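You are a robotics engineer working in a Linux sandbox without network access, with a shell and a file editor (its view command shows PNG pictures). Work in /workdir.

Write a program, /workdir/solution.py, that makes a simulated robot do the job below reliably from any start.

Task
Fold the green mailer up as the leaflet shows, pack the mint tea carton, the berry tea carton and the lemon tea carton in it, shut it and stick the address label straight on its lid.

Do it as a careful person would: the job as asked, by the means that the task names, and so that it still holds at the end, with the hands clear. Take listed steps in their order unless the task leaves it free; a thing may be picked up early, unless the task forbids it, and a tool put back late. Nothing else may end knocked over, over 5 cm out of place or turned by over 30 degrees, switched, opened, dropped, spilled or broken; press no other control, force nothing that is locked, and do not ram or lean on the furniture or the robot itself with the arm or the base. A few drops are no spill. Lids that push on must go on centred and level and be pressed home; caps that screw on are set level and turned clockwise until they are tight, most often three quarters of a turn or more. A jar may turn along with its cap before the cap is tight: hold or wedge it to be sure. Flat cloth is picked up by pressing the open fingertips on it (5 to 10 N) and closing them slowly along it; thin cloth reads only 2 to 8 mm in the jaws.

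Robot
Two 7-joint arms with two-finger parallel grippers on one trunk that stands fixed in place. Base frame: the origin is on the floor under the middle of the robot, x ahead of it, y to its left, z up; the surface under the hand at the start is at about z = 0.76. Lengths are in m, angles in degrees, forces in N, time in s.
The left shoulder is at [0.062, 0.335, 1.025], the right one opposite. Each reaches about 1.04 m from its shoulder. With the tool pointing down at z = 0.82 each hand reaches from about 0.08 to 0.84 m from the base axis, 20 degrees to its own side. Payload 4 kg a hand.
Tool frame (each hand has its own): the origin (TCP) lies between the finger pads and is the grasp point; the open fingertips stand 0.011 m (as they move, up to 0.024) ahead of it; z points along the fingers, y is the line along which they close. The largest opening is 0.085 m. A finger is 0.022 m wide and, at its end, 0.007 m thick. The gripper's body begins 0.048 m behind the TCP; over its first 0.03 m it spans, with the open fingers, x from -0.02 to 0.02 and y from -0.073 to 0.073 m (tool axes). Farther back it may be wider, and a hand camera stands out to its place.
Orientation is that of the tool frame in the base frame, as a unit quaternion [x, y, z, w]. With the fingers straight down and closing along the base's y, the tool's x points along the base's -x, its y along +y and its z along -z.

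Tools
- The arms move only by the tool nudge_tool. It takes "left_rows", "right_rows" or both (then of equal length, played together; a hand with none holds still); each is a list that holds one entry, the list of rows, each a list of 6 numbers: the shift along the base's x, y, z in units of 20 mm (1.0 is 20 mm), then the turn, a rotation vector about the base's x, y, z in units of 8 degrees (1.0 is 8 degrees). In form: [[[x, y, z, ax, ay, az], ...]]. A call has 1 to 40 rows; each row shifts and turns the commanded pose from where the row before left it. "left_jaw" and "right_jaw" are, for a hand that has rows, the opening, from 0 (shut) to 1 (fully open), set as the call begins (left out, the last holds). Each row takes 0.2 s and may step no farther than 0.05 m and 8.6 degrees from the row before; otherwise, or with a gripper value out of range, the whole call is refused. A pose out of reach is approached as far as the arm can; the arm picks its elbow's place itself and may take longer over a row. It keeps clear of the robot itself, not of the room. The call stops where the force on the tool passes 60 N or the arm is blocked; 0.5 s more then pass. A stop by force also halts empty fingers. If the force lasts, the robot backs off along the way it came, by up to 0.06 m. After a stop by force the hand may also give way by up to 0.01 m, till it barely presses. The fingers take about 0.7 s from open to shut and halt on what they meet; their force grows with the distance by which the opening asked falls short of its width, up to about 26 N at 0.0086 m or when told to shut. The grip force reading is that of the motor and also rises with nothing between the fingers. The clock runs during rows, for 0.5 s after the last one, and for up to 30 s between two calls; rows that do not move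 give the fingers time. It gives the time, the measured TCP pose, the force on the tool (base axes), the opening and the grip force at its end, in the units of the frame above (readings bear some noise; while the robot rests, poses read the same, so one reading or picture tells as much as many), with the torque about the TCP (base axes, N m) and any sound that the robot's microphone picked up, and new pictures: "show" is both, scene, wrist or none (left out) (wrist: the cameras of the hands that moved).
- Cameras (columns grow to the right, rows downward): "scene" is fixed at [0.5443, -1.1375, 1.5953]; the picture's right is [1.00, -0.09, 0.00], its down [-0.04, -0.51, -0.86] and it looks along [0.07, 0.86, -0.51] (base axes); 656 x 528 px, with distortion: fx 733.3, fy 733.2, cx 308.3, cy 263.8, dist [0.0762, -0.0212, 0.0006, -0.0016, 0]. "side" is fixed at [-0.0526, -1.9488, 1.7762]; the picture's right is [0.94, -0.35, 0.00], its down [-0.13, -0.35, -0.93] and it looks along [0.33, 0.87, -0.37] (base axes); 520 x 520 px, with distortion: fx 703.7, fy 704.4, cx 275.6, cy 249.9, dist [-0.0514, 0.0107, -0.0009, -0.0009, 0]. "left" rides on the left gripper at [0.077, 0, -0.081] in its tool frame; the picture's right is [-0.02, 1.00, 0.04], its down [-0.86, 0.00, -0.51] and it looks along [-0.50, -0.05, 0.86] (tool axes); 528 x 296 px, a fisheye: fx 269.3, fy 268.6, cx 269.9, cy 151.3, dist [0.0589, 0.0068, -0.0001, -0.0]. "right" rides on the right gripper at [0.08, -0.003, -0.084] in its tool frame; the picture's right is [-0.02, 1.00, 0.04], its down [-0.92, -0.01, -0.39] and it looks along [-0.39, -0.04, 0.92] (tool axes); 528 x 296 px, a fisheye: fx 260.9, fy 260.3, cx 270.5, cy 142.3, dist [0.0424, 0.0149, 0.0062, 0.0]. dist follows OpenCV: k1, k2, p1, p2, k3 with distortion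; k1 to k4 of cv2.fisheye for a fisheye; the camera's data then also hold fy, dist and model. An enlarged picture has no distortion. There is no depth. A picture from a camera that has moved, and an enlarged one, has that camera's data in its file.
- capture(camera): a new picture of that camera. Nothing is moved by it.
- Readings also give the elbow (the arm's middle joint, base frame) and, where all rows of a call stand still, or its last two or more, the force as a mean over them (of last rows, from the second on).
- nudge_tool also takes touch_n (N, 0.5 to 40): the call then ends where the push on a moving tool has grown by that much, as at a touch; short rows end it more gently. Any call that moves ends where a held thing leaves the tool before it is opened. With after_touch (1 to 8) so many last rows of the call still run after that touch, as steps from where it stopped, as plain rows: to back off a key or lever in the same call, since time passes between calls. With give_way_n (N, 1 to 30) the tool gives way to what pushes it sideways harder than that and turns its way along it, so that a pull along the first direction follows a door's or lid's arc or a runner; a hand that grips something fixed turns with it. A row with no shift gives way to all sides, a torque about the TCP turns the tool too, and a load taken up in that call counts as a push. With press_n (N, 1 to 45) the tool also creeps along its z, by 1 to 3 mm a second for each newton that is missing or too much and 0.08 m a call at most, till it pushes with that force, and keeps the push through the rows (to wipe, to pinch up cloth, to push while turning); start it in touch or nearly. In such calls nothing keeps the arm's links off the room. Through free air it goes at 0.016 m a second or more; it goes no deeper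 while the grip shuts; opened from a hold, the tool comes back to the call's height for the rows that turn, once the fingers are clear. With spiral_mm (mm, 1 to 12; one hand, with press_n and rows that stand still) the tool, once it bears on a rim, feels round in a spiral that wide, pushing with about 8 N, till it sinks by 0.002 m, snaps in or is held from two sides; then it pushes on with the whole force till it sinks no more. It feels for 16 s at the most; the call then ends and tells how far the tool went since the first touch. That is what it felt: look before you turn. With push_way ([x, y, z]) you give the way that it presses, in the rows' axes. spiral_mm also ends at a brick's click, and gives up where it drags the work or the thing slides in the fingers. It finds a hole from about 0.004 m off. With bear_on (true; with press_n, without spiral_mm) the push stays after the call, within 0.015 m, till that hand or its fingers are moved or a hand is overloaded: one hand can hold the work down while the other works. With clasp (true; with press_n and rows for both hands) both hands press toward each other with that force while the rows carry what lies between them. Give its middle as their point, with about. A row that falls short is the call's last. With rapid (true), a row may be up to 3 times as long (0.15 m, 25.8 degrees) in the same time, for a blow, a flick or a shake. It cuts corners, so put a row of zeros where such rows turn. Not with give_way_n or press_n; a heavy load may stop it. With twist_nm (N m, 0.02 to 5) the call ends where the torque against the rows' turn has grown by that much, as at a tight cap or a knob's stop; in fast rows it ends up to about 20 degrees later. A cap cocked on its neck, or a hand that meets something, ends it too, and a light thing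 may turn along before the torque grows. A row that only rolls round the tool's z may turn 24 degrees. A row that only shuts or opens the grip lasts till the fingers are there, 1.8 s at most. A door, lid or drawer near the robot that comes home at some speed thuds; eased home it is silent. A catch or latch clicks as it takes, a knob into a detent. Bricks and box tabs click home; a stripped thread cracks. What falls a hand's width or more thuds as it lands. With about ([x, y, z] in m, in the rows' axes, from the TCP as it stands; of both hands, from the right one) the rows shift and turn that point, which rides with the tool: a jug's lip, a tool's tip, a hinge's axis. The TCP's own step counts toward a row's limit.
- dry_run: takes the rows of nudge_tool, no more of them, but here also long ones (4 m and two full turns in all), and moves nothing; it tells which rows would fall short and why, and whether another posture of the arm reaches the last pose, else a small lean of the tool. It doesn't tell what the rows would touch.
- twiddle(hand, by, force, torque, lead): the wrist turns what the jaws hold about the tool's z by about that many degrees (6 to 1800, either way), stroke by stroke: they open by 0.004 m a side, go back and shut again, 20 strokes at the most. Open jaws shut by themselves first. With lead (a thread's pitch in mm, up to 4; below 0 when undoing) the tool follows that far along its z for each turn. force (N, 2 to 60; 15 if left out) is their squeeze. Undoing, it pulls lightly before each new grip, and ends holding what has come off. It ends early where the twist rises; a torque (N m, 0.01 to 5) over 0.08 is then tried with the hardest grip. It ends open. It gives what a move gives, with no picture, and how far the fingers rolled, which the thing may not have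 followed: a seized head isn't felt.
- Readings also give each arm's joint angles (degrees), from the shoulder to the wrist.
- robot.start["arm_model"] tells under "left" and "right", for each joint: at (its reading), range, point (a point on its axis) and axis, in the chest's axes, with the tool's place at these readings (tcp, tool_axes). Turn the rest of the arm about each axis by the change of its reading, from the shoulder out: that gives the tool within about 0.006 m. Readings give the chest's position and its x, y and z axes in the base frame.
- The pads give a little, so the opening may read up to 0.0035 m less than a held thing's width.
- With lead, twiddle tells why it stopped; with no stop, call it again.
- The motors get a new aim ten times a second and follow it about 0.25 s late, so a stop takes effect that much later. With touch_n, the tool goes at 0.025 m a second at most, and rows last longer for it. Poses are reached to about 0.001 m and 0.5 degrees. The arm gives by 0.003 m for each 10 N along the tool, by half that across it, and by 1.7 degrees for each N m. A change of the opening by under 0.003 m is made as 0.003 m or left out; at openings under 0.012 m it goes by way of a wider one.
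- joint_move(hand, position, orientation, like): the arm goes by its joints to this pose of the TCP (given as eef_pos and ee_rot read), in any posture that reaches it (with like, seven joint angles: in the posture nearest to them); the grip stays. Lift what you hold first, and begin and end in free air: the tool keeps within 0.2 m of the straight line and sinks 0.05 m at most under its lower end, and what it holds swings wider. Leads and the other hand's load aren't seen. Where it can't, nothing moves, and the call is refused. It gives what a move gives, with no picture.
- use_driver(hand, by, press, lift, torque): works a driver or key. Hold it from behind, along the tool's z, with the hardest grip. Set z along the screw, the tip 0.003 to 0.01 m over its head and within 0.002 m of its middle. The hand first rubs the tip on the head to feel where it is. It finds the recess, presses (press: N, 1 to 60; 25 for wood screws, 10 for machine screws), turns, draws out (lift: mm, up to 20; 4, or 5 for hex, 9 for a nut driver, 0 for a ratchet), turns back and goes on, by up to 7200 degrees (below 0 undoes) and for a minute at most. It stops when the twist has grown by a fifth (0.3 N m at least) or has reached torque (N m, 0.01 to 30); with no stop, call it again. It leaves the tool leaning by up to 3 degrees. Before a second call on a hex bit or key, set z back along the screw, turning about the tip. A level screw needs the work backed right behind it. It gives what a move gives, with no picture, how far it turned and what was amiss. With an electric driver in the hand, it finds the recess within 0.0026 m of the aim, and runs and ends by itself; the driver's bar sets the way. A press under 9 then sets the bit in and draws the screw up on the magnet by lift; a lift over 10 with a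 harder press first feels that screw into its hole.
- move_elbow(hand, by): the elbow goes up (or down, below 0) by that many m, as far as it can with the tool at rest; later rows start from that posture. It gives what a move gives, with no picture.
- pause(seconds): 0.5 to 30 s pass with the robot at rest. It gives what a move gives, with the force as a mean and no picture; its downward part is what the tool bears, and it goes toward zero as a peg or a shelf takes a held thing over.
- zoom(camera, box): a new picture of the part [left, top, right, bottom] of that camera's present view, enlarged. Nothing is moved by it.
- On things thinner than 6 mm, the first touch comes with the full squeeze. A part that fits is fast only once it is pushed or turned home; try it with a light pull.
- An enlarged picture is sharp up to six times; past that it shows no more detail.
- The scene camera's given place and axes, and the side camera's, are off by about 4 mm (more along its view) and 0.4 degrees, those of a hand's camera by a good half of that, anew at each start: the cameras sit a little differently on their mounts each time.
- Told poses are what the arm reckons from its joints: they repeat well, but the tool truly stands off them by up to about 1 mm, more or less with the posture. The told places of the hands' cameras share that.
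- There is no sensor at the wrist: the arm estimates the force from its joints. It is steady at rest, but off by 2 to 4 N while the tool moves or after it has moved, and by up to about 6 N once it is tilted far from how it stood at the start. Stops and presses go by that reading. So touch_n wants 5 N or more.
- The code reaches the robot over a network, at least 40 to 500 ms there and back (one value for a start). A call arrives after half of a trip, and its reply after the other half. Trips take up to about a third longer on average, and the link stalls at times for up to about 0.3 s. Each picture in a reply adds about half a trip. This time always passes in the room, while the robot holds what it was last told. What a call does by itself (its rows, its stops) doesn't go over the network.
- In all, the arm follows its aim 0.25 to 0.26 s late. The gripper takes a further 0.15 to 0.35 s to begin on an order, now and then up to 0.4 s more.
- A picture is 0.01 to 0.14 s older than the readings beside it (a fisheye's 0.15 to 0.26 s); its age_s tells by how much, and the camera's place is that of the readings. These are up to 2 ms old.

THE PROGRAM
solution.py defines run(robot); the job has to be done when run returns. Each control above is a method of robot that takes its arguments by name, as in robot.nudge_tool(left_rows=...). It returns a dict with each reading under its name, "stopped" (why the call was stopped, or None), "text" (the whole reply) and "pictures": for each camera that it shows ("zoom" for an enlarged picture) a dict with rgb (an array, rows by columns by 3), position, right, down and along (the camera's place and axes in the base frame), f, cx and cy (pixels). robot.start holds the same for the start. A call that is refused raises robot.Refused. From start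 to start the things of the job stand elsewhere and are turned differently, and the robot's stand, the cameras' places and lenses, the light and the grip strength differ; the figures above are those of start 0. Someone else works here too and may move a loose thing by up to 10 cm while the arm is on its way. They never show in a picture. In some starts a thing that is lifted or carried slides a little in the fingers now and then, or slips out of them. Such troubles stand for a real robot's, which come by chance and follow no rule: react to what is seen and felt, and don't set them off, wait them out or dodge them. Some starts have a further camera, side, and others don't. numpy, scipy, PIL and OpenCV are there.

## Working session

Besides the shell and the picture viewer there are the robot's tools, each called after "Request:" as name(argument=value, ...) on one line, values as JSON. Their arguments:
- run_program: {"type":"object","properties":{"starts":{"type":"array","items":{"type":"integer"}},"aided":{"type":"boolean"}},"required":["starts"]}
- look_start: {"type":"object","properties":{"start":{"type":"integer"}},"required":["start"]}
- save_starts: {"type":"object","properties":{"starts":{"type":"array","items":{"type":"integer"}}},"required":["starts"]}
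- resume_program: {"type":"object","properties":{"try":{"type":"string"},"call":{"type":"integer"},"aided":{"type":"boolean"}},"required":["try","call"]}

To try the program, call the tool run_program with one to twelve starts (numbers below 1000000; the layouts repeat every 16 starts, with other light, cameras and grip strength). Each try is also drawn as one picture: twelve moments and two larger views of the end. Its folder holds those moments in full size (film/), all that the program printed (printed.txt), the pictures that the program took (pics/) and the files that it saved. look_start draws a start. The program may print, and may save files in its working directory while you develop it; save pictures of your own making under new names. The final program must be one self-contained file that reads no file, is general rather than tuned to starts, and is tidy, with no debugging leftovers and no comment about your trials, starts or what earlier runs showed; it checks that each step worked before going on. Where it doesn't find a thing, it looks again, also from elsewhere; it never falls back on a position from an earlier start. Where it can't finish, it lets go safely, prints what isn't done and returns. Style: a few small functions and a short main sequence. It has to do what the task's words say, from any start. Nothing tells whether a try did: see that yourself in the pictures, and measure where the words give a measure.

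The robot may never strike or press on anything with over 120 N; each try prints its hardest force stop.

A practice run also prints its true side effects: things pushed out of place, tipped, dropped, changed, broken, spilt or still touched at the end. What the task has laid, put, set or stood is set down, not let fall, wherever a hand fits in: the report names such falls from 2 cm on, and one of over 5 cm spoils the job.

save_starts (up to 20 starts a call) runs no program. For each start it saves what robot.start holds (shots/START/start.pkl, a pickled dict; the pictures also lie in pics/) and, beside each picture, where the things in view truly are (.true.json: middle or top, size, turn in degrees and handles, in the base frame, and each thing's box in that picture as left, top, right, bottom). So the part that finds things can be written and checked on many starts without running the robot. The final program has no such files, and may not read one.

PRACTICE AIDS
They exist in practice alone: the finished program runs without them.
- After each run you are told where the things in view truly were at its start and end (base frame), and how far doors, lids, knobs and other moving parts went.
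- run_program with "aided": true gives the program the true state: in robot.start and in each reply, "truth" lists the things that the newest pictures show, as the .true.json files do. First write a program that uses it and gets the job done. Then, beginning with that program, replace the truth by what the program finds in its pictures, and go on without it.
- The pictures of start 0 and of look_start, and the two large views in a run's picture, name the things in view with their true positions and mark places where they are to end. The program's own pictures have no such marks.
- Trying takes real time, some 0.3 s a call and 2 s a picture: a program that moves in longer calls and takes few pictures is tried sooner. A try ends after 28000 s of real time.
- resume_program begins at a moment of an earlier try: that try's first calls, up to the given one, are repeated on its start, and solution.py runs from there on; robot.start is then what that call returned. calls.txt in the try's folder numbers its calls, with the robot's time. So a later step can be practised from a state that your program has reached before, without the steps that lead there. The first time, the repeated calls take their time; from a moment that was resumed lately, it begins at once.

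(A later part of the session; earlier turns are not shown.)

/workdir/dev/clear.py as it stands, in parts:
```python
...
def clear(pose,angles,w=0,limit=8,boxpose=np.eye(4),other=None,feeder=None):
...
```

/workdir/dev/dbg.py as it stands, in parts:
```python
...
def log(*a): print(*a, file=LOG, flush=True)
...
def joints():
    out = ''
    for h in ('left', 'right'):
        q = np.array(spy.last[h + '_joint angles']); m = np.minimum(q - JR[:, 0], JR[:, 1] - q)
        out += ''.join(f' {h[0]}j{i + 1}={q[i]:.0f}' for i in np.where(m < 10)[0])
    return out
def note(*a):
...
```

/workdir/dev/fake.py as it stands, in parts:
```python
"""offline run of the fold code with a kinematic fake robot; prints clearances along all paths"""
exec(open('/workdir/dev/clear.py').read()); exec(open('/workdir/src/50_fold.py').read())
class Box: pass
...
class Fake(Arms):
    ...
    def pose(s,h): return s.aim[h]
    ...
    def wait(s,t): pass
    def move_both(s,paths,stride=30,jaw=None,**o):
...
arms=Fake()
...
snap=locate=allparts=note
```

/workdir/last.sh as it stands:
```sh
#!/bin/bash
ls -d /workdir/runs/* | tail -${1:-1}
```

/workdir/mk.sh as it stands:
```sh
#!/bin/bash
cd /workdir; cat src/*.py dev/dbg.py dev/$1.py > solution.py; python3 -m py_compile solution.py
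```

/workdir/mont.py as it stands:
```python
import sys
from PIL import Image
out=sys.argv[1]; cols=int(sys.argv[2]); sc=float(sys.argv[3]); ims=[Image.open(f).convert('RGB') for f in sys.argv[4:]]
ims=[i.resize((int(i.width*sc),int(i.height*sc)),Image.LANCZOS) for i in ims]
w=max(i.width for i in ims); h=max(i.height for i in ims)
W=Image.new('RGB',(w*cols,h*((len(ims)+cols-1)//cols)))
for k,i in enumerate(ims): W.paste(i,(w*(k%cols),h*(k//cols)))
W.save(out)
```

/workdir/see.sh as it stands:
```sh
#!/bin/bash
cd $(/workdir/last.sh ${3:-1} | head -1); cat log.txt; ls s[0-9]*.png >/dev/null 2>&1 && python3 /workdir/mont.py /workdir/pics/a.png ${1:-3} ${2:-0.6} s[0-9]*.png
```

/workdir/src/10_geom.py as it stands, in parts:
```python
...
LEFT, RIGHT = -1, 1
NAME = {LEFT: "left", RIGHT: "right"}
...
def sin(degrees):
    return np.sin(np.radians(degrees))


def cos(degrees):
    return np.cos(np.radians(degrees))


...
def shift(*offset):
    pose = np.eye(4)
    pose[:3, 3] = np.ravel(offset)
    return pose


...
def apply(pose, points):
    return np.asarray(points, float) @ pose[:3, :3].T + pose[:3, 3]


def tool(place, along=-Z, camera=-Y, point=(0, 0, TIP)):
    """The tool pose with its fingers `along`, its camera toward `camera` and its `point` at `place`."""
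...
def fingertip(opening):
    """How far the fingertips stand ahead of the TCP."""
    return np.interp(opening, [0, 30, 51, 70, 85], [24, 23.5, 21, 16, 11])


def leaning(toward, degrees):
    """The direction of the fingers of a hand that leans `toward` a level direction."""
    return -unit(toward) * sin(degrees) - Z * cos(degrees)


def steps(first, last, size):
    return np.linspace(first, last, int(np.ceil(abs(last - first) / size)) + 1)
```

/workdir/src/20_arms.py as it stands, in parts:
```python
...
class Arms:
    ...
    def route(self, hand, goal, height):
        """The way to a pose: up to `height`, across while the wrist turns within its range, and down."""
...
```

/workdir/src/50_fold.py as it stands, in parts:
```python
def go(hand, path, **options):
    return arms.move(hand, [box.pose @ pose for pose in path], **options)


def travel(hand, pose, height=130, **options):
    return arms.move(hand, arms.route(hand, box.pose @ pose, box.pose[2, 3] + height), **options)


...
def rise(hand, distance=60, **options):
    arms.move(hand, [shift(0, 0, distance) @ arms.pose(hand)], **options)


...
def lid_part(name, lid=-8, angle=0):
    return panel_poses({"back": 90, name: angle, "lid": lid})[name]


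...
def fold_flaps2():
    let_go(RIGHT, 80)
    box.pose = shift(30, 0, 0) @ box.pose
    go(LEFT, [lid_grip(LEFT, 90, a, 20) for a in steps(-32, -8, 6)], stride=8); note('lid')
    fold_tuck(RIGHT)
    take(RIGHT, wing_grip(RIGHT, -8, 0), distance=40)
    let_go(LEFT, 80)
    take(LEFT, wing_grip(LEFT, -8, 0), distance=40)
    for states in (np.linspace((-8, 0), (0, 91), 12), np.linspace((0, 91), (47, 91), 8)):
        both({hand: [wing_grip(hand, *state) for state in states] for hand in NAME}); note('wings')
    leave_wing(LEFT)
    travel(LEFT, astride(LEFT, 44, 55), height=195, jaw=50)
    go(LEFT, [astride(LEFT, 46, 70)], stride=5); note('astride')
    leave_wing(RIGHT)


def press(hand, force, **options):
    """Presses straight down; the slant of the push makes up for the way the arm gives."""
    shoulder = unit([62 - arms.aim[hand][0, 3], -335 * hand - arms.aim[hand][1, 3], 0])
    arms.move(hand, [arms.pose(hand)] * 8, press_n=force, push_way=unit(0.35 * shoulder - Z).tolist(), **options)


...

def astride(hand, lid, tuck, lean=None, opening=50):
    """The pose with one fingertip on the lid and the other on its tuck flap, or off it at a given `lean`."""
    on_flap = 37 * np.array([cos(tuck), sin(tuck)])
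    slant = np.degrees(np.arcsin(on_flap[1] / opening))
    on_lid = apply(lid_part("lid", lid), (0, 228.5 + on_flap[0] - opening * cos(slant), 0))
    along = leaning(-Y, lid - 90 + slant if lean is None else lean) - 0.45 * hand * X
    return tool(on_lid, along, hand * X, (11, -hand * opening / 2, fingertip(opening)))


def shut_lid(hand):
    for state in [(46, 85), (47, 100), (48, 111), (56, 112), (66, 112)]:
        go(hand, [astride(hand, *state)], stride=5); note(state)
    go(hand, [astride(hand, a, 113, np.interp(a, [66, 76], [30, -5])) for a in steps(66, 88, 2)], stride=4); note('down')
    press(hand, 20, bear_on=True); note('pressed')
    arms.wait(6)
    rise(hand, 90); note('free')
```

```bash
cd /workdir && ./see.sh 3 0.6
```

```text
#137 400s start r F(-2,-1,-1) e(0,0,0) w9.2 box(-3,1,2,0,t0) B=89 F=89 Lt=84 lid=-31 Ri=98 Ro=90 Rt=82 
#140 406s lid l F(1,-1,-3) e(-0,0,-0) w3.2 box(-2,1,2,1,t0) F=89 Lt=84 lid=-9 Ri=97 Ro=90 Rt=82 
#142 413s tuck r F(-3,5,1) e(-0,1,2) w0.0 box(-4,-4,2,-3,t0) B=91 Li=96 Lw=2 Lo=90 Lt=84 lid=-9 tuck=85 
#144 422s free r F(-3,1,-2) e(0,-0,-1) w0.0 box(-3,0,2,0,t0) B=91 Li=96 Lo=90 Lt=84 lid=-10 tuck=50 
#148 432s taken r F(-3,1,0) e(1,1,1) w2.9 box(-3,1,2,0,t0) Li=96 Lo=90 Lt=84 lid=-9 Rt=82 tuck=50 
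#153 441s taken l F(-1,1,0) e(-0,-1,-1) w2.9 box(-3,0,2,0,t0) Li=96 Lo=90 Lt=84 lid=-10 Rt=82 tuck=50 
#154 446s wings r F(-3,-2,4) e(-1,-1,1) w3.2 box(-2,2,3,0,t1) Li=96 Lw=91 Lo=90 Lt=84 Ri=97 Rw=91 Ro=90 Rt=82 tuck=50 
#155 450s wings r F(-4,-0,4) e(-0,-0,-0) w3.2 box(-1,1,2,1,t0) Li=96 Lw=90 Lo=90 Lt=84 Ri=97 Rw=91 Ro=90 Rt=82 tuck=50  lj4=135 rj7=-175
#157 454s free l F(2,-1,-2) e(-0,-0,0) w17.9 box(1,3,2,0,t0) F=90 Lw=88 Lt=84 lid=46 Ri=97 Rw=91 Ro=90 Rt=82 tuck=50  lj4=143 rj7=-175
#159 461s astride l F(-0,-1,6) e(-0,-0,3) w50.4 box(0,5,2,-1,t0) F=90 Lw=88 Lt=84 lid=47 Ri=97 Rw=90 Ro=90 Rt=82 tuck=55  rj7=-176
#161 464s free r F(-2,1,0) e(-2,0,2) w17.9 box(-1,6,2,-1,t0) F=90 Lw=88 Lt=84 lid=47 Ri=97 Rw=88 Ro=90 Rt=82 tuck=59  rj4=141 rj7=-175
#164 472s pinned [83.5 13.8 72.4] r F(-1,5,28) e(0,0,0) w0.0 box(-1,6,2,-1,t0) B=91 F=90 Lw=88 lid=47 Ri=97 Rw=88 Ro=90 Rt=82 tuck=59 
#165 473s (46, 85) l F(1,-3,1) e(-0,-1,0) w50.4 box(-1,6,2,-1,t0) F=90 Lw=88 Lt=84 lid=47 Ri=97 Rw=88 Ro=90 Rt=82 tuck=73 
#166 475s (47, 100) l F(1,-3,3) e(0,1,1) w50.8 box(-1,6,2,-1,t0) F=90 Lw=88 Lt=84 lid=47 Ri=97 Rw=88 Ro=90 Rt=82 tuck=89 
#167 476s (48, 111) l F(1,-3,5) e(0,0,1) w50.8 box(-1,6,2,-1,t0) F=90 Lw=88 Lt=84 lid=51 Ri=97 Rw=88 Ro=90 Rt=82 tuck=98 
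#168 477s (56, 112) l F(1,-2,6) e(0,0,0) w51.2 box(-1,6,2,-1,t0) F=90 Lw=88 Lt=84 lid=57 Ri=97 Rw=88 Ro=90 Rt=82 tuck=100 
#169 479s (66, 112) l F(1,-1,19) e(1,2,9) w54.3 box(-1,6,2,-1,t0) F=91 Lw=88 Lt=84 lid=55 Ri=97 Rw=88 Ro=90 Rt=82 tuck=104 
   ! 170 nudge_tool ['stopped in row 5 (left hand): the held thing left the tool; the commanded pose is now the measured one']
#170 481s down l F(1,-1,2) e(0,0,0) w48.4 box(-1,6,2,-1,t0) F=91 Lw=89 Lt=84 lid=76 Ri=97 Rw=89 Ro=90 Rt=82 tuck=101 
#171 484s pressed l F(3,-3,21) e(0,0,0) w54.9 box(-1,6,2,-1,t0) F=91 Lw=89 Lt=84 lid=80 Ri=97 Rw=88 Ro=90 Rt=83 tuck=102 
   ! 173 nudge_tool ['stopped in row 2 (left hand): the held thing left the tool; the commanded pose is now the measured one']
#173 492s free l F(1,1,-1) e(0,0,0) w49.1 box(-1,6,2,-1,t0) F=90 Lw=89 Lt=84 lid=81 Ri=97 Rw=88 Ro=90 Rt=83 tuck=98 
#174 494s free r F(-2,0,-2) e(3,-6,-17) w0.0 box(0,6,2,-1,t0) F=90 Li=96 Lw=89 Lt=84 lid=81 Ri=97 Rw=88 Rt=83 tuck=98 
      all: B=91 F=90 Li=96 Lw=89 Lo=90 Lt=84 lid=81 Ri=97 Rw=88 Rt=83 tuck=98
      all: B=91 F=90 Li=96 Lw=89 Lo=90 Lt=84 lid=81 Ri=97 Rw=88 Rt=83 tuck=98
      all: B=91 F=90 Li=96 Lw=89 Lo=90 Lt=84 lid=81 Ri=97 Rw=88 Rt=83 tuck=98
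```

View /workdir/runs/034_start4/film.png

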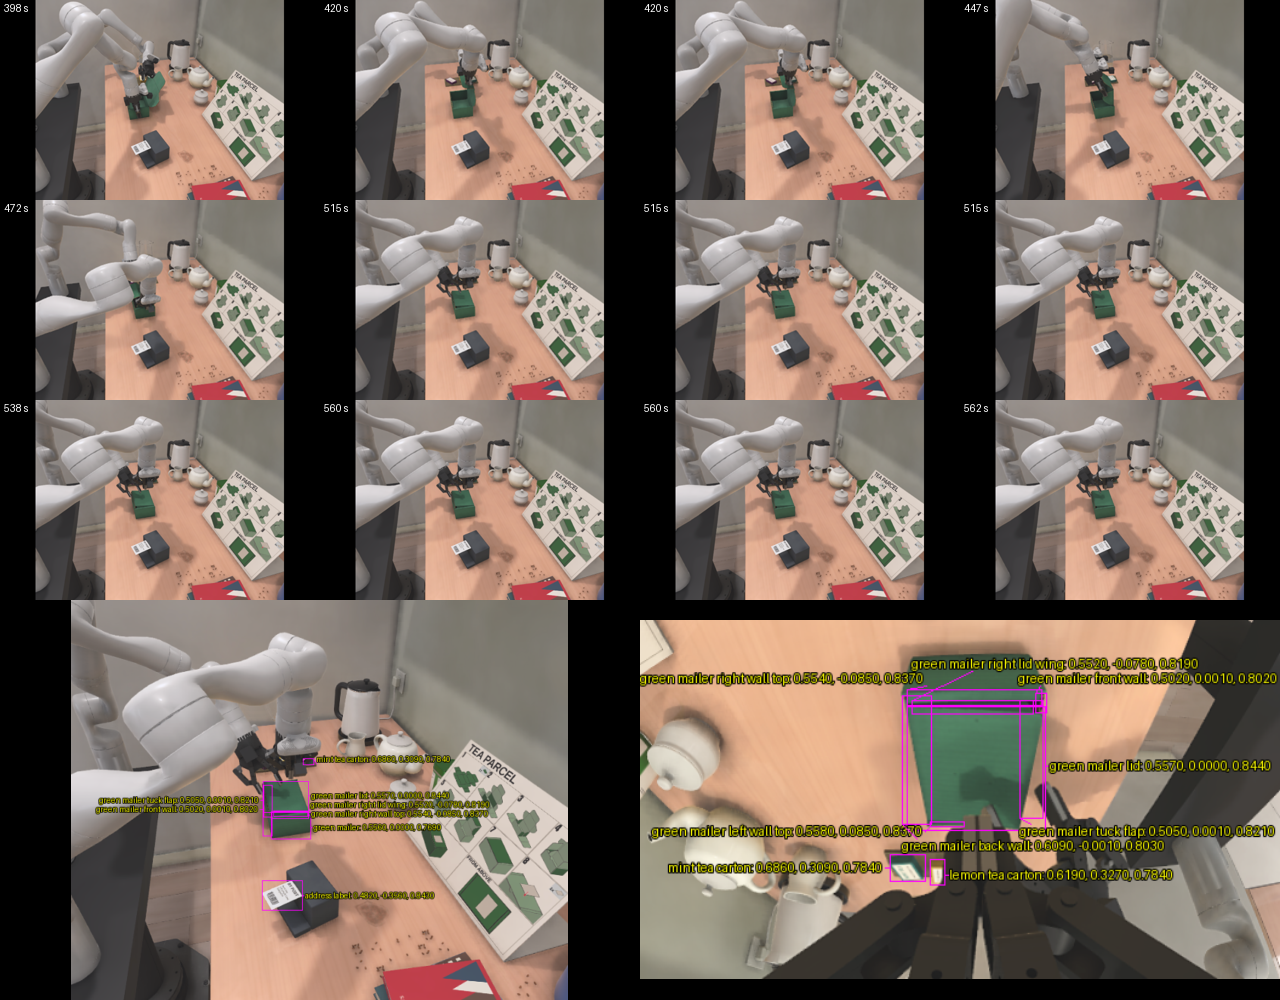

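```bash
cd /workdir && python3 - <<'E'
s=open('src/50_fold.py').read()
a=s.index('def shut_lid')
s=s[:a]+'''def shut_lid(hand):
    go(hand, [astride(hand, *state) for state in [(46, 85), (46, 100), (46, 117), (56, 117), (64, 115)]], stride=5); note('in')
    go(hand, [astride(hand, a, 113, np.interp(a, [64, 76], [30, -12])) for a in steps(64, 86, 2)], stride=4); note('down')
    go(hand, [astride(hand, 87, 113, -12)], stride=4); note('down')
    press(hand, 15, bear_on=True); note('pressed')
    arms.wait(8); note('held')
    rise(hand, 90); note('free')
    rise(hand, 30); note('free')
'''
s=s.replace("""    travel(LEFT, astride(LEFT, 44, 55), height=195, jaw=50)
    go(LEFT, [astride(LEFT, 46, 70)], stride=5); note('astride')
""","""    box.pose = box.pose @ shift(0, 3, 0)
    travel(LEFT, astride(LEFT, 42, 48), height=195, jaw=50); note('astride')
""")
open('src/50_fold.py','w').write(s)
E
./mk.sh x2
```

```text
(no output)
```

Request:
resume_program(try="026_start4", call=137, aided=true)

```text
start 4: the program ran to its end; ended at 567 s after 47 calls; force stops 0; side effects: none; picture: runs/035_start4/film.png
truly, at the start (base frame, m): green mailer middle [0.508, -0.015, 0.769], turned -87.0 degrees; mint tea carton middle [0.686, 0.309, 0.784], turned -83.0 degrees; green mailer inside top [0.512, -0.014, 0.77], turned -87.0 degrees; berry tea carton middle [0.533, 0.317, 0.784], turned 121.0 degrees; lemon tea carton middle [0.619, 0.327, 0.784], turned 86.0 degrees; address label middle [0.482, -0.356, 0.843], turned -75.0 degrees; green mailer right front ear middle [0.427, -0.127, 0.769], turned to -0.0 degrees (shut 90.0, open 0.0); green mailer right outer wall middle [0.514, -0.137, 0.769], turned to -0.0 degrees (shut 90.0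, open 0.0); green mailer right wall top middle [0.516, -0.174, 0.769], turned to 0.0 degrees (shut 90.0, open 0.0); green mailer left inner wall middle [0.499, 0.182, 0.769], turned to 0.0 degrees (shut 90.0, open 0.0); green mailer front wall middle [0.421, -0.019, 0.769], turned to 0.0 degrees (shut 90.0, open 0.0); green mailer right inner wall middle [0.517, -0.211, 0.769], turned to 0.0 degrees (shut 90.0, open 0.0); green mailer left wall top middle [0.501, 0.145, 0.769], turned to 0.0 degrees (shut 90.0, open 0.0); tea carton board middle [0.606, 0.322, 0.771], turned 88.0 degrees; green mailer right back ear middle [0.6, -0.119, 0.769], turned to 0.0 degrees (shut 90.0, open 0.0); green mailer left outer wall middle [0.503, 0.108, 0.769], turned to -0.0 degrees (shut 90.0, open 0.0)
truly, at the end (base frame, m): green mailer middle [0.552, 0.0, 0.769], turned -91.0 degrees; mint tea carton middle [0.686, 0.309, 0.784], turned -83.0 degrees; berry tea carton middle [0.533, 0.317, 0.784], turned 121.0 degrees; lemon tea carton middle [0.619, 0.327, 0.784], turned 86.0 degrees; address label middle [0.482, -0.356, 0.843], turned -75.0 degrees; green mailer lid middle [0.556, 0.0, 0.853], turned to 71.0 degrees (shut 90.0, open 0.0); green mailer tuck flap middle [0.504, 0.001, 0.839], turned to 103.4 degrees (shut 90.0, open 0.0); green mailer right wall top middle [0.551, -0.085, 0.837], turned to 82.2 degrees (shut 90.0, open 0.0); green mailer right lid wing middle [0.546, -0.078, 0.829], turned to 88.7 degrees (shut 90.0, open 0.0); green mailer left wall top middle [0.554, 0.085, 0.837], turned to 83.5 degrees (shut 90.0, open 0.0); green mailer left lid wing middle [0.55, 0.077, 0.829], turned to 88.8 degrees (shut 90.0, open 0.0); green mailer front wall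 middle [0.498, 0.001, 0.802], turned to 89.4 degrees (shut 90.0, open 0.0); green mailer back wall middle [0.606, -0.001, 0.803], turned to 90.7 degrees (shut 90.0, open 0.0); green mailer left inner wall middle [0.554, 0.081, 0.804], turned to 95.9 degrees (shut 90.0, open 0.0); green mailer right outer wall middle [0.55, -0.089, 0.803], turned to 89.6 degrees (shut 90.0, open 0.0); green mailer left outer wall middle [0.554, 0.088, 0.803], turned to 89.6 degrees (shut 90.0, open 0.0)
truly, parts that move: green mailer right front ear turns from 90 (shut) to 0 (open) degrees: -0 at the start, -0 to -0 on the way, -0 at the end; green mailer right outer wall turns from 90 (shut) to 0 (open) degrees: -0 at the start, -0 to 89.9 on the way, 89.6 at the end; green mailer right wall top turns from 90 (shut) to 0 (open) degrees: 0 at the start, 0 to 82.2 on the way, 82.2 at the end; green mailer left inner wall turns from 90 (shut) to 0 (open) degrees: 0 at the start, 0 to 95.9 on the way, 95.9 at the end; green mailer front wall turns from 90 (shut) to 0 (open) degrees: 0 at the start, 0 to 89.5 on the way, 89.4 at the end; green mailer right inner wall turns from 90 (shut) to 0 (open) degrees: 0 at the start, 0 to 98.3 on the way, 97.2 at the end; green mailer left wall top turns from 90 (shut) to 0 (open) degrees: 0 at the start, 0 to 83.5 on the way, 83.5 at the end; green mailer right back ear turns from 90 (shut) to 0 (open) degrees: 0 at the start, 0 to 89.5 on the way, 89.5 at the end
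```

```bash
cd /workdir && ./see.sh 3 0.6 | tail -n +8
```

```text
#155 451s wings r F(-6,1,3) e(0,-1,-0) w3.2 box(-1,2,2,0,t0) Li=96 Lw=91 Lo=90 Lt=84 Ri=97 Rw=90 Ro=90 Rt=82 tuck=49  lj4=135 rj7=-175
#157 455s free l F(1,0,-1) e(0,0,1) w17.9 box(-1,2,3,0,t1) F=90 Lw=88 Lt=84 lid=46 Ri=97 Rw=90 Ro=90 Rt=82 tuck=49  lj4=143 rj7=-175
#158 460s astride l F(-1,-1,-2) e(0,0,-0) w50.1 box(-2,1,4,-2,t1) F=90 Lw=88 Lt=84 lid=46 Ri=97 Rw=88 Ro=90 Rt=82 tuck=40  rj7=-175
#160 463s free r F(-4,1,-1) e(-0,-0,0) w17.9 box(0,0,2,-1,t0) F=90 Lw=88 Lt=84 lid=42 Ri=97 Rw=88 Ro=90 Rt=82 tuck=44  rj4=141 rj7=-175
#163 471s pinned [83.5 13.7 72.6] r F(-1,4,28) e(0,0,0) w0.0 box(0,0,2,-1,t0) B=91 Lw=88 Lt=84 lid=41 Ri=97 Rw=88 Ro=90 Rt=82 tuck=46 
#164 476s in l F(1,-1,3) e(0,-0,1) w51.2 box(0,0,2,-1,t0) F=90 Lw=88 Lt=84 lid=59 Ri=97 Rw=88 Ro=90 Rt=82 tuck=116 
#165 480s down l F(-1,-3,16) e(0,3,10) w54.9 box(0,0,2,-1,t0) F=89 Lw=89 Lt=84 lid=70 Ri=97 Rw=89 Ro=90 Rt=82 tuck=104 
#166 482s down l F(-0,0,26) e(1,3,6) w58.4 box(0,0,2,-1,t0) F=89 Lw=89 Lt=84 lid=73 Ri=97 Rw=89 Ro=90 Rt=82 tuck=102 
#167 485s pressed l F(-4,-2,18) e(0,0,0) w56.4 box(0,0,2,-1,t0) F=89 Lw=89 Lt=84 lid=72 Ri=97 Rw=89 Ro=90 Rt=82 tuck=103 
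#168 494s held l F(-4,-1,17) e(0,-0,-0) w56.8 box(0,0,2,-1,t0) F=89 Lw=89 Lt=84 lid=72 Ri=97 Rw=89 Ro=90 Rt=82 tuck=103 
   ! 169 nudge_tool ['stopped in row 3 (left hand): the held thing left the tool; the commanded pose is now the measured one']
#169 495s free l F(0,-1,-0) e(0,0,0) w50.1 box(0,0,2,-1,t0) B=91 Lw=89 Lt=84 lid=71 Ri=97 Rw=89 Ro=90 Rt=82 tuck=103 
#170 497s free l F(-0,-1,-1) e(-0,1,-1) w50.1 box(0,0,2,-1,t0) B=91 F=89 Lt=84 lid=71 Ri=97 Rw=89 Ro=90 Rt=82 tuck=103 
#171 499s free r F(-2,2,-1) e(3,-6,-19) w0.0 box(0,-1,2,-1,t0) B=91 F=89 Li=96 Lw=89 Lt=84 lid=71 Ri=97 Rw=89 Rt=82 tuck=103 
      all: B=91 F=89 Li=96 Lw=89 Lo=90 Lt=84 lid=71 Ri=97 Rw=89 Ro=90 Rt=82 tuck=103
      all: B=91 F=89 Li=96 Lw=89 Lo=90 Lt=84 lid=71 Rw=89 Ro=90 Rt=82 tuck=103
      all: B=91 F=89 Li=96 Lw=89 Lo=90 Lt=84 lid=71 Rw=89 Ro=90 Rt=82 tuck=103
```

```bash
cd /workdir && python3 - <<'E'
s=open('src/50_fold.py').read()
a=s.index('def astride')
s=s[:a]+'''def on_lid(hand, lid, v, lean):
    """The pose, with the jaws 50 mm open, whose rear fingertip lies on the lid."""
    place = apply(lid_part("lid", lid), (0, v, 0))
    return tool(place, leaning(-Y, lean) - 0.45 * hand * X, hand * X, (11, -hand * 25, fingertip(50)))


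def astride(hand, lid, tuck):
    """The pose with one fingertip on the lid and the other on its tuck flap."""
    slant = np.degrees(np.arcsin(37 * sin(tuck) / 50))
    return on_lid(hand, lid, 228.5 + 37 * cos(tuck) - 50 * cos(slant), lid - 90 + slant)


def shut_lid(hand):
    go(hand, [astride(hand, *state) for state in [(46, 85), (46, 100), (46, 114), (56, 114), (64, 112)]], stride=5); note('in')
    go(hand, [on_lid(hand, *state) for state in [(64, 190, 0), (70, 200, -10), (80, 200, -10), (86, 200, -10)]], stride=4); note('down'); snap('down', 250)
    press(hand, 15, bear_on=True); note('pressed')
    arms.wait(8); note('held')
    rise(hand, 90); note('free')
    rise(hand, 30); note('free')
'''
open('src/50_fold.py','w').write(s)
E
cat > /tmp/t2.py <<'E'
exec(open('/workdir/dev/fake.py').read())
A.update({'front':90,'back':90}); A.update({(w,h):90 for w in('front ear','back ear','outer','top','inner','wing') for h in NAME})
for st in [(46,85),(46,114),(56,114),(64,112)]:
    A.update({'lid':st[0],'tuck':st[1]}); P=astride(-1,*st); print(st,clear(P,A,50,12),apply(P,[(11,25,21),(11,-25,21)]))
for st in [(64, 190, 0), (70, 200, -10), (80, 200, -10), (86, 200, -10),(90,200,-10)]:
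    A.update({'lid':st[0],'tuck':90+(90-st[0])*.6}); P=on_lid(-1,*st); print(st,clear(P,A,50,12),apply(P,[(11,25,21),(11,-25,21)]))
E
python3 /tmp/t2.py | tr -d '\n' | sed 's/\]\]/]]\n/g'
```

```text
(46, 85) lid:-29(pad), tuck:0(pad) [[ -0.   0. 123.] [ -0. -49. 120.]]
(46, 114) lid:-50(pad), tuck:-31(pad) [[ -0.  16. 109.] [ -0. -34. 110.]]
(56, 114) lid:-50(pad), tuck:-31(pad) [[ -0.  10. 101.] [ -0. -40.  94.]]
(64, 112) lid:-48(pad), tuck:-30(pad) [[ -0.   4.  96.] [ -0. -44.  81.]]
(64, 190, 0) lid:-37(pad), tuck:12(pad) [[ -0.  -6. 101.] [ -0. -56. 101.]]
(70, 200, -10) lid:-27(pad) [[ -0. -19.  98.] [ -0. -68. 106.]]
(80, 200, -10) lid:-33(pad) [[ -0. -23.  85.] [ -0. -72.  93.]]
(86, 200, -10) lid:-33(pad) [[ -0. -24.  77.] [ -0. -73.  85.]]
(90, 200, -10) lid:-33(pad) [[ -0. -24.  71.] [ -0. -73.  80.]]
```

```bash
cd /workdir && ./mk.sh x2
```

```text
(no output)
```

Request:
resume_program(try="026_start4", call=137, aided=true)

```text
start 4: the program ran to its end; ended at 566 s after 51 calls; force stops 0; side effects: none; picture: runs/036_start4/film.png
truly, at the start (base frame, m): green mailer middle [0.508, -0.015, 0.769], turned -87.0 degrees; mint tea carton middle [0.686, 0.309, 0.784], turned -83.0 degrees; green mailer inside top [0.512, -0.014, 0.77], turned -87.0 degrees; berry tea carton middle [0.533, 0.317, 0.784], turned 121.0 degrees; lemon tea carton middle [0.619, 0.327, 0.784], turned 86.0 degrees; address label middle [0.482, -0.356, 0.843], turned -75.0 degrees; green mailer right front ear middle [0.427, -0.127, 0.769], turned to -0.0 degrees (shut 90.0, open 0.0); green mailer right outer wall middle [0.514, -0.137, 0.769], turned to -0.0 degrees (shut 90.0, open 0.0); green mailer right wall top middle [0.516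, -0.174, 0.769], turned to 0.0 degrees (shut 90.0, open 0.0); green mailer left inner wall middle [0.499, 0.182, 0.769], turned to 0.0 degrees (shut 90.0, open 0.0); green mailer front wall middle [0.421, -0.019, 0.769], turned to 0.0 degrees (shut 90.0, open 0.0); green mailer right inner wall middle [0.517, -0.211, 0.769], turned to 0.0 degrees (shut 90.0, open 0.0); green mailer left wall top middle [0.501, 0.145, 0.769], turned to 0.0 degrees (shut 90.0, open 0.0); tea carton board middle [0.606, 0.322, 0.771], turned 88.0 degrees; green mailer right back ear middle [0.6, -0.119, 0.769], turned to 0.0 degrees (shut 90.0, open 0.0); green mailer left outer wall middle [0.503, 0.108, 0.769], turned to -0.0 degrees (shut 90.0, open 0.0)
truly, at the end (base frame, m): green mailer middle [0.553, 0.001, 0.769], turned -91.0 degrees; mint tea carton middle [0.686, 0.309, 0.784], turned -83.0 degrees; berry tea carton middle [0.533, 0.317, 0.784], turned 121.0 degrees; lemon tea carton middle [0.619, 0.327, 0.784], turned 86.0 degrees; address label middle [0.482, -0.356, 0.843], turned -75.0 degrees; green mailer lid middle [0.553, 0.001, 0.834], turned to 91.4 degrees (shut 90.0, open 0.0); green mailer right wall top middle [0.551, -0.084, 0.837], turned to 83.3 degrees (shut 90.0, open 0.0); green mailer left wall top middle [0.555, 0.086, 0.837], turned to 83.5 degrees (shut 90.0, open 0.0); green mailer front wall middle [0.499, 0.002, 0.802], turned to 89.3 degrees (shut 90.0, open 0.0); green mailer tuck flap middle [0.502, 0.002, 0.802], turned to 88.2 degrees (shut 90.0, open 0.0); green mailer right lid wing middle [0.553, -0.077, 0.809], turned to 88.1 degrees (shut 90.0, open 0.0); green mailer right inner wall middle [0.551, -0.081, 0.804], turned to 97.1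 degrees (shut 90.0, open 0.0); green mailer left lid wing middle [0.557, 0.078, 0.809], turned to 89.1 degrees (shut 90.0, open 0.0); green mailer right outer wall middle [0.551, -0.088, 0.803], turned to 89.7 degrees (shut 90.0, open 0.0); green mailer left front ear middle [0.525, 0.087, 0.802], turned to 89.5 degrees (shut 90.0, open 0.0); green mailer left inner wall middle [0.555, 0.082, 0.804], turned to 95.9 degrees (shut 90.0, open 0.0)
truly, parts that move: green mailer right front ear turns from 90 (shut) to 0 (open) degrees: -0 at the start, -0 to 89.5 on the way, 89.5 at the end; green mailer right outer wall turns from 90 (shut) to 0 (open) degrees: -0 at the start, -0 to 89.9 on the way, 89.7 at the end; green mailer right wall top turns from 90 (shut) to 0 (open) degrees: 0 at the start, 0 to 83.3 on the way, 83.3 at the end; green mailer left inner wall turns from 90 (shut) to 0 (open) degrees: 0 at the start, 0 to 95.9 on the way, 95.9 at the end; green mailer front wall turns from 90 (shut) to 0 (open) degrees: 0 at the start, 0 to 89.5 on the way, 89.3 at the end; green mailer right inner wall turns from 90 (shut) to 0 (open) degrees: 0 at the start, 0 to 98.3 on the way, 97.1 at the end; green mailer left wall top turns from 90 (shut) to 0 (open) degrees: 0 at the start, 0 to 83.5 on the way, 83.5 at the end; green mailer right back ear turns from 90 (shut) to 0 (open) degrees: 0 at the start, 0 to 89.5 on the way, 89.5 at the end
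```

```bash
cd /workdir && ./see.sh 1 1 | tail -n +12
```

```text
#163 470s pinned [83.3 13.7 72.3] r F(-1,3,27) e(0,0,0) w0.0 box(-1,1,2,-2,t0) B=91 Lw=88 Lt=84 lid=40 Ri=97 Rw=88 Ro=90 Rt=82 tuck=47 
#164 475s in l F(1,-1,3) e(1,-0,0) w50.8 box(-1,1,2,-2,t0) F=90 Lw=89 Lt=84 lid=62 Ri=97 Rw=89 Ro=90 Rt=82 tuck=109 
#165 478s down l F(-0,1,2) e(-0,0,-0) w50.1 box(-1,0,2,-1,t0) F=89 Lw=89 Lt=84 lid=85 Ri=97 Rw=88 Ro=90 Rt=83 tuck=94 
      all: B=91 F=89 Li=96 Lw=89 Lt=84 lid=85 Ri=97 Rw=88 Ro=90 Rt=83 tuck=94
#171 484s pressed l F(4,3,14) e(0,0,0) w50.8 box(-1,0,2,-1,t0) F=89 Li=96 Lw=89 Lt=84 lid=91 Ri=97 Rw=88 Ro=90 Rt=83 tuck=88 
#172 493s held l F(4,3,14) e(0,0,0) w50.8 box(-1,0,2,-1,t0) F=89 Li=96 Lw=89 Lt=84 lid=91 Ri=97 Rw=88 Ro=90 Rt=83 tuck=88 
#173 495s free l F(-1,-1,-1) e(-2,-2,-9) w50.1 box(-1,0,2,-1,t0) B=91 F=89 Lw=89 Lt=84 lid=91 Ri=97 Rw=88 Ro=90 Rt=83 tuck=88 
#174 496s free l F(-0,-0,-3) e(-0,-1,0) w50.1 box(-1,0,2,-1,t0) B=91 F=89 Lw=89 Lt=84 lid=91 Ri=97 Rw=88 Ro=90 Rt=83 tuck=88 
#175 498s free r F(-1,0,-1) e(4,-5,-19) w0.0 box(-1,0,2,-1,t0) F=89 Li=96 Lw=89 Lt=84 lid=91 Ri=97 Rw=88 Ro=90 Rt=83 tuck=88 
      all: F=89 Lw=89 Lt=84 lid=91 Ri=97 Rw=88 Ro=90 Rt=83 tuck=88
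      all: F=89 Lw=89 Lt=84 lid=91 Ri=97 Rw=88 Ro=90 Rt=83 tuck=88
      all: F=89 Lw=89 Lt=84 lid=91 Ri=97 Rw=88 Ro=90 Rt=83 tuck=88
```

```bash
cd /workdir
python3 - <<'E'
import json,glob
for n in range(16):
    seen={}
    for f in glob.glob(f'/workdir/shots/{n}/pics/*.true.json')+glob.glob(f'/workdir/shots/{n}/*.true.json'):
        d=json.load(open(f)); d=d if isinstance(d,list) else d.get('things',d)
        for t in d: seen[t['name']]=t
    if n==0: print([k for k in seen if 'mailer' not in k]); print(seen['address label']); print(seen['mint tea carton'])
    t=seen.get('address label'); m=seen['green mailer']
    print(n,t and (t['centre'],t['yaw'],t.get('size'),t.get('tilt')),'| mailer',m['centre'],m['yaw'])
E
```

```text
['mint tea carton', 'berry tea carton', 'lemon tea carton', 'address label', 'tea carton board']
{'name': 'address label', 'centre': [0.535, -0.247, 0.835], 'size': [0.05, 0.07, 0.0], 'yaw': -115.0, 'tilt': 0, 'foot_top_z': [0.835, 0.836], 'box': [-29, 133, -9, 168]}
{'name': 'mint tea carton', 'centre': [0.446, 0.412, 0.776], 'size': [0.082, 0.049, 0.017], 'yaw': 104.0, 'tilt': 0, 'foot_top_z': [0.767, 0.784], 'box': [251, 52, 316, 101]}
0 ([0.535, -0.247, 0.835], -115.0, [0.05, 0.07, 0.0], 0) | mailer [0.567, 0.086, 0.761] -100.0
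1 ([0.4, -0.415, 0.835], -115.0, [0.05, 0.07, 0.0], 0) | mailer [0.479, -0.114, 0.761] -84.0
2 ([0.565, -0.19, 0.835], -93.0, [0.05, 0.07, 0.0], 0) | mailer [0.609, 0.132, 0.761] -104.0
3 ([0.506, -0.268, 0.837], -110.0, [0.05, 0.07, 0.0], 0) | mailer [0.606, 0.152, 0.763] -126.0
4 ([0.482, -0.356, 0.843], -75.0, [0.05, 0.07, 0.0], 0) | mailer [0.508, -0.015, 0.769] -87.0
5 ([0.539, -0.262, 0.843], -123.0, [0.05, 0.07, 0.0], 0) | mailer [0.551, 0.019, 0.77] -120.0
6 ([0.543, -0.449, 0.838], -77.0, [0.05, 0.07, 0.0], 0) | mailer [0.579, -0.112, 0.765] -135.0
7 ([0.474, -0.358, 0.827], -99.0, [0.05, 0.07, 0.0], 0) | mailer [0.474, 0.017, 0.753] -82.0
8 ([0.445, -0.289, 0.837], -76.0, [0.05, 0.07, 0.0], 0) | mailer [0.482, 0.087, 0.763] -123.0
9 ([0.528, -0.276, 0.828], -93.0, [0.05, 0.07, 0.0], 0) | mailer [0.594, 0.012, 0.754] 30.0
10 ([0.564, -0.339, 0.842], -125.0, [0.05, 0.07, 0.0], 0) | mailer [0.587, 0.014, 0.768] -81.0
11 ([0.388, -0.254, 0.836], -92.0, [0.05, 0.07, 0.0], 0) | mailer [0.439, 0.116, 0.763] -120.0
12 ([0.487, -0.322, 0.84], -101.0, [0.05, 0.07, 0.0], 0) | mailer [0.532, 0.079, 0.766] -49.0
13 ([0.494, -0.385, 0.827], -51.0, [0.05, 0.07, 0.0], 0) | mailer [0.501, 0.053, 0.753] -137.0
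14 ([0.43, -0.241, 0.829], -102.0, [0.05, 0.07, 0.0], 0) | mailer [0.503, 0.05, 0.755] -107.0
15 ([0.449, -0.286, 0.836], -108.0, [0.05, 0.07, 0.0], 0) | mailer [0.549, 0.053, 0.762] -131.0
```

```bash
cd /workdir && cat dev/lay.py; python3 dev/lay.py; ls -t pics | head
```

```text
import json,glob,numpy as np,cv2
def rect(c,s,yaw):
    a=np.radians(yaw);R=np.array([[np.cos(a),-np.sin(a)],[np.sin(a),np.cos(a)]])
    return np.array([[-1,-1],[1,-1],[1,1],[-1,1]])*np.array(s[:2])/2@R.T+c[:2]
half=[(0,-121.5),(135,-115),(135,-56),(229,-50),(229,50),(135,56),(135,110),(80,122),(136,169),(136,200),(76,222),(72,290),(0,290)]
out=np.array(half+[(-u,v) for u,v in half[::-1]])/1000
ims=[]
for n in range(16):
    T={}
    for f in glob.glob(f'shots/{n}/pics/*.true.json'):
        d=json.load(open(f)); d=d if isinstance(d,list) else d.get('things',d)
        for t in d: T[t['name']]=t
    im=np.full((260,380,3),255,np.uint8); P=lambda p:np.int32(np.stack([190-p[:,1]*300,260-(p[:,0]-0.2)*300],1))
    for x in (0.3,0.5,0.7,0.9): cv2.line(im,(0,int(260-(x-.2)*300)),(380,int(260-(x-.2)*300)),(220,220,220))
    cv2.line(im,(190,0),(190,260),(220,220,220))
    for k,t in T.items():
        if k=='green mailer':
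            a=np.radians(t['yaw']);R=np.array([[np.cos(a),-np.sin(a)],[np.sin(a),np.cos(a)]])
            cv2.polylines(im,[P(out@R.T+t['centre'][:2])],True,(0,140,0))
        if 'size' in t and 'centre' in t and 'yaw' in t: cv2.polylines(im,[P(rect(np.array(t['centre']),t['size'],t['yaw']))],True,(0,0,0))
    cv2.putText(im,str(n),(3,15),0,.5,(0,0,255)); cv2.rectangle(im,(0,0),(379,259),(0,0,0)); ims.append(im)
    if n==0: print([k for k in T if 'mailer' not in k])
cv2.imwrite('pics/a.png',np.vstack([np.hstack(ims[i:i+4]) for i in range(0,16,4)]))
['mint tea carton', 'berry tea carton', 'lemon tea carton', 'address label', 'tea carton board']
a.png
b.png
m3.png
m2.png
m1.png
m0.png
```

```bash
cd /workdir && cat > dev/x3.py <<'E'
def main():
    T = dict(spy.truth); out = {'start': spy.start['pictures']}
    def shot(name, poses):
        arms.move_both({h: arms.route(h, p, 1000) for h, p in poses.items()}, stride=45, show='wrist')
        out[name] = arms.reading['pictures']; out[name + '_pose'] = {h: arms.pose(h) for h in NAME}; T.update(spy.truth); log(name, joints())
    shot('a', {h: tool((400, -h * 190, 1080), -Z, -X, (0, 0, 0)) for h in NAME})
    shot('b', {h: tool((570, -h * 200, 1040), -Z, -h * Y, (0, 0, 0)) for h in NAME})
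    shot('c', {h: tool((560, -h * 330, 1080), -Z, h * Y, (0, 0, 0)) for h in NAME})
    l = np.multiply(T['address label']['centre'], 1000); b = np.multiply(T['tea carton board']['centre'], 1000)
    shot('d', {RIGHT: tool(l + (0, -15, 70), -Z, Y, (0, 0, 0)), LEFT: tool(b + (0, 0, 150), -Z, Y, (0, 0, 0))})
    out['truth'] = T
    pickle.dump(out, open('survey.pkl', 'wb'))
E
./mk.sh x3
```

```text
(no output)
```

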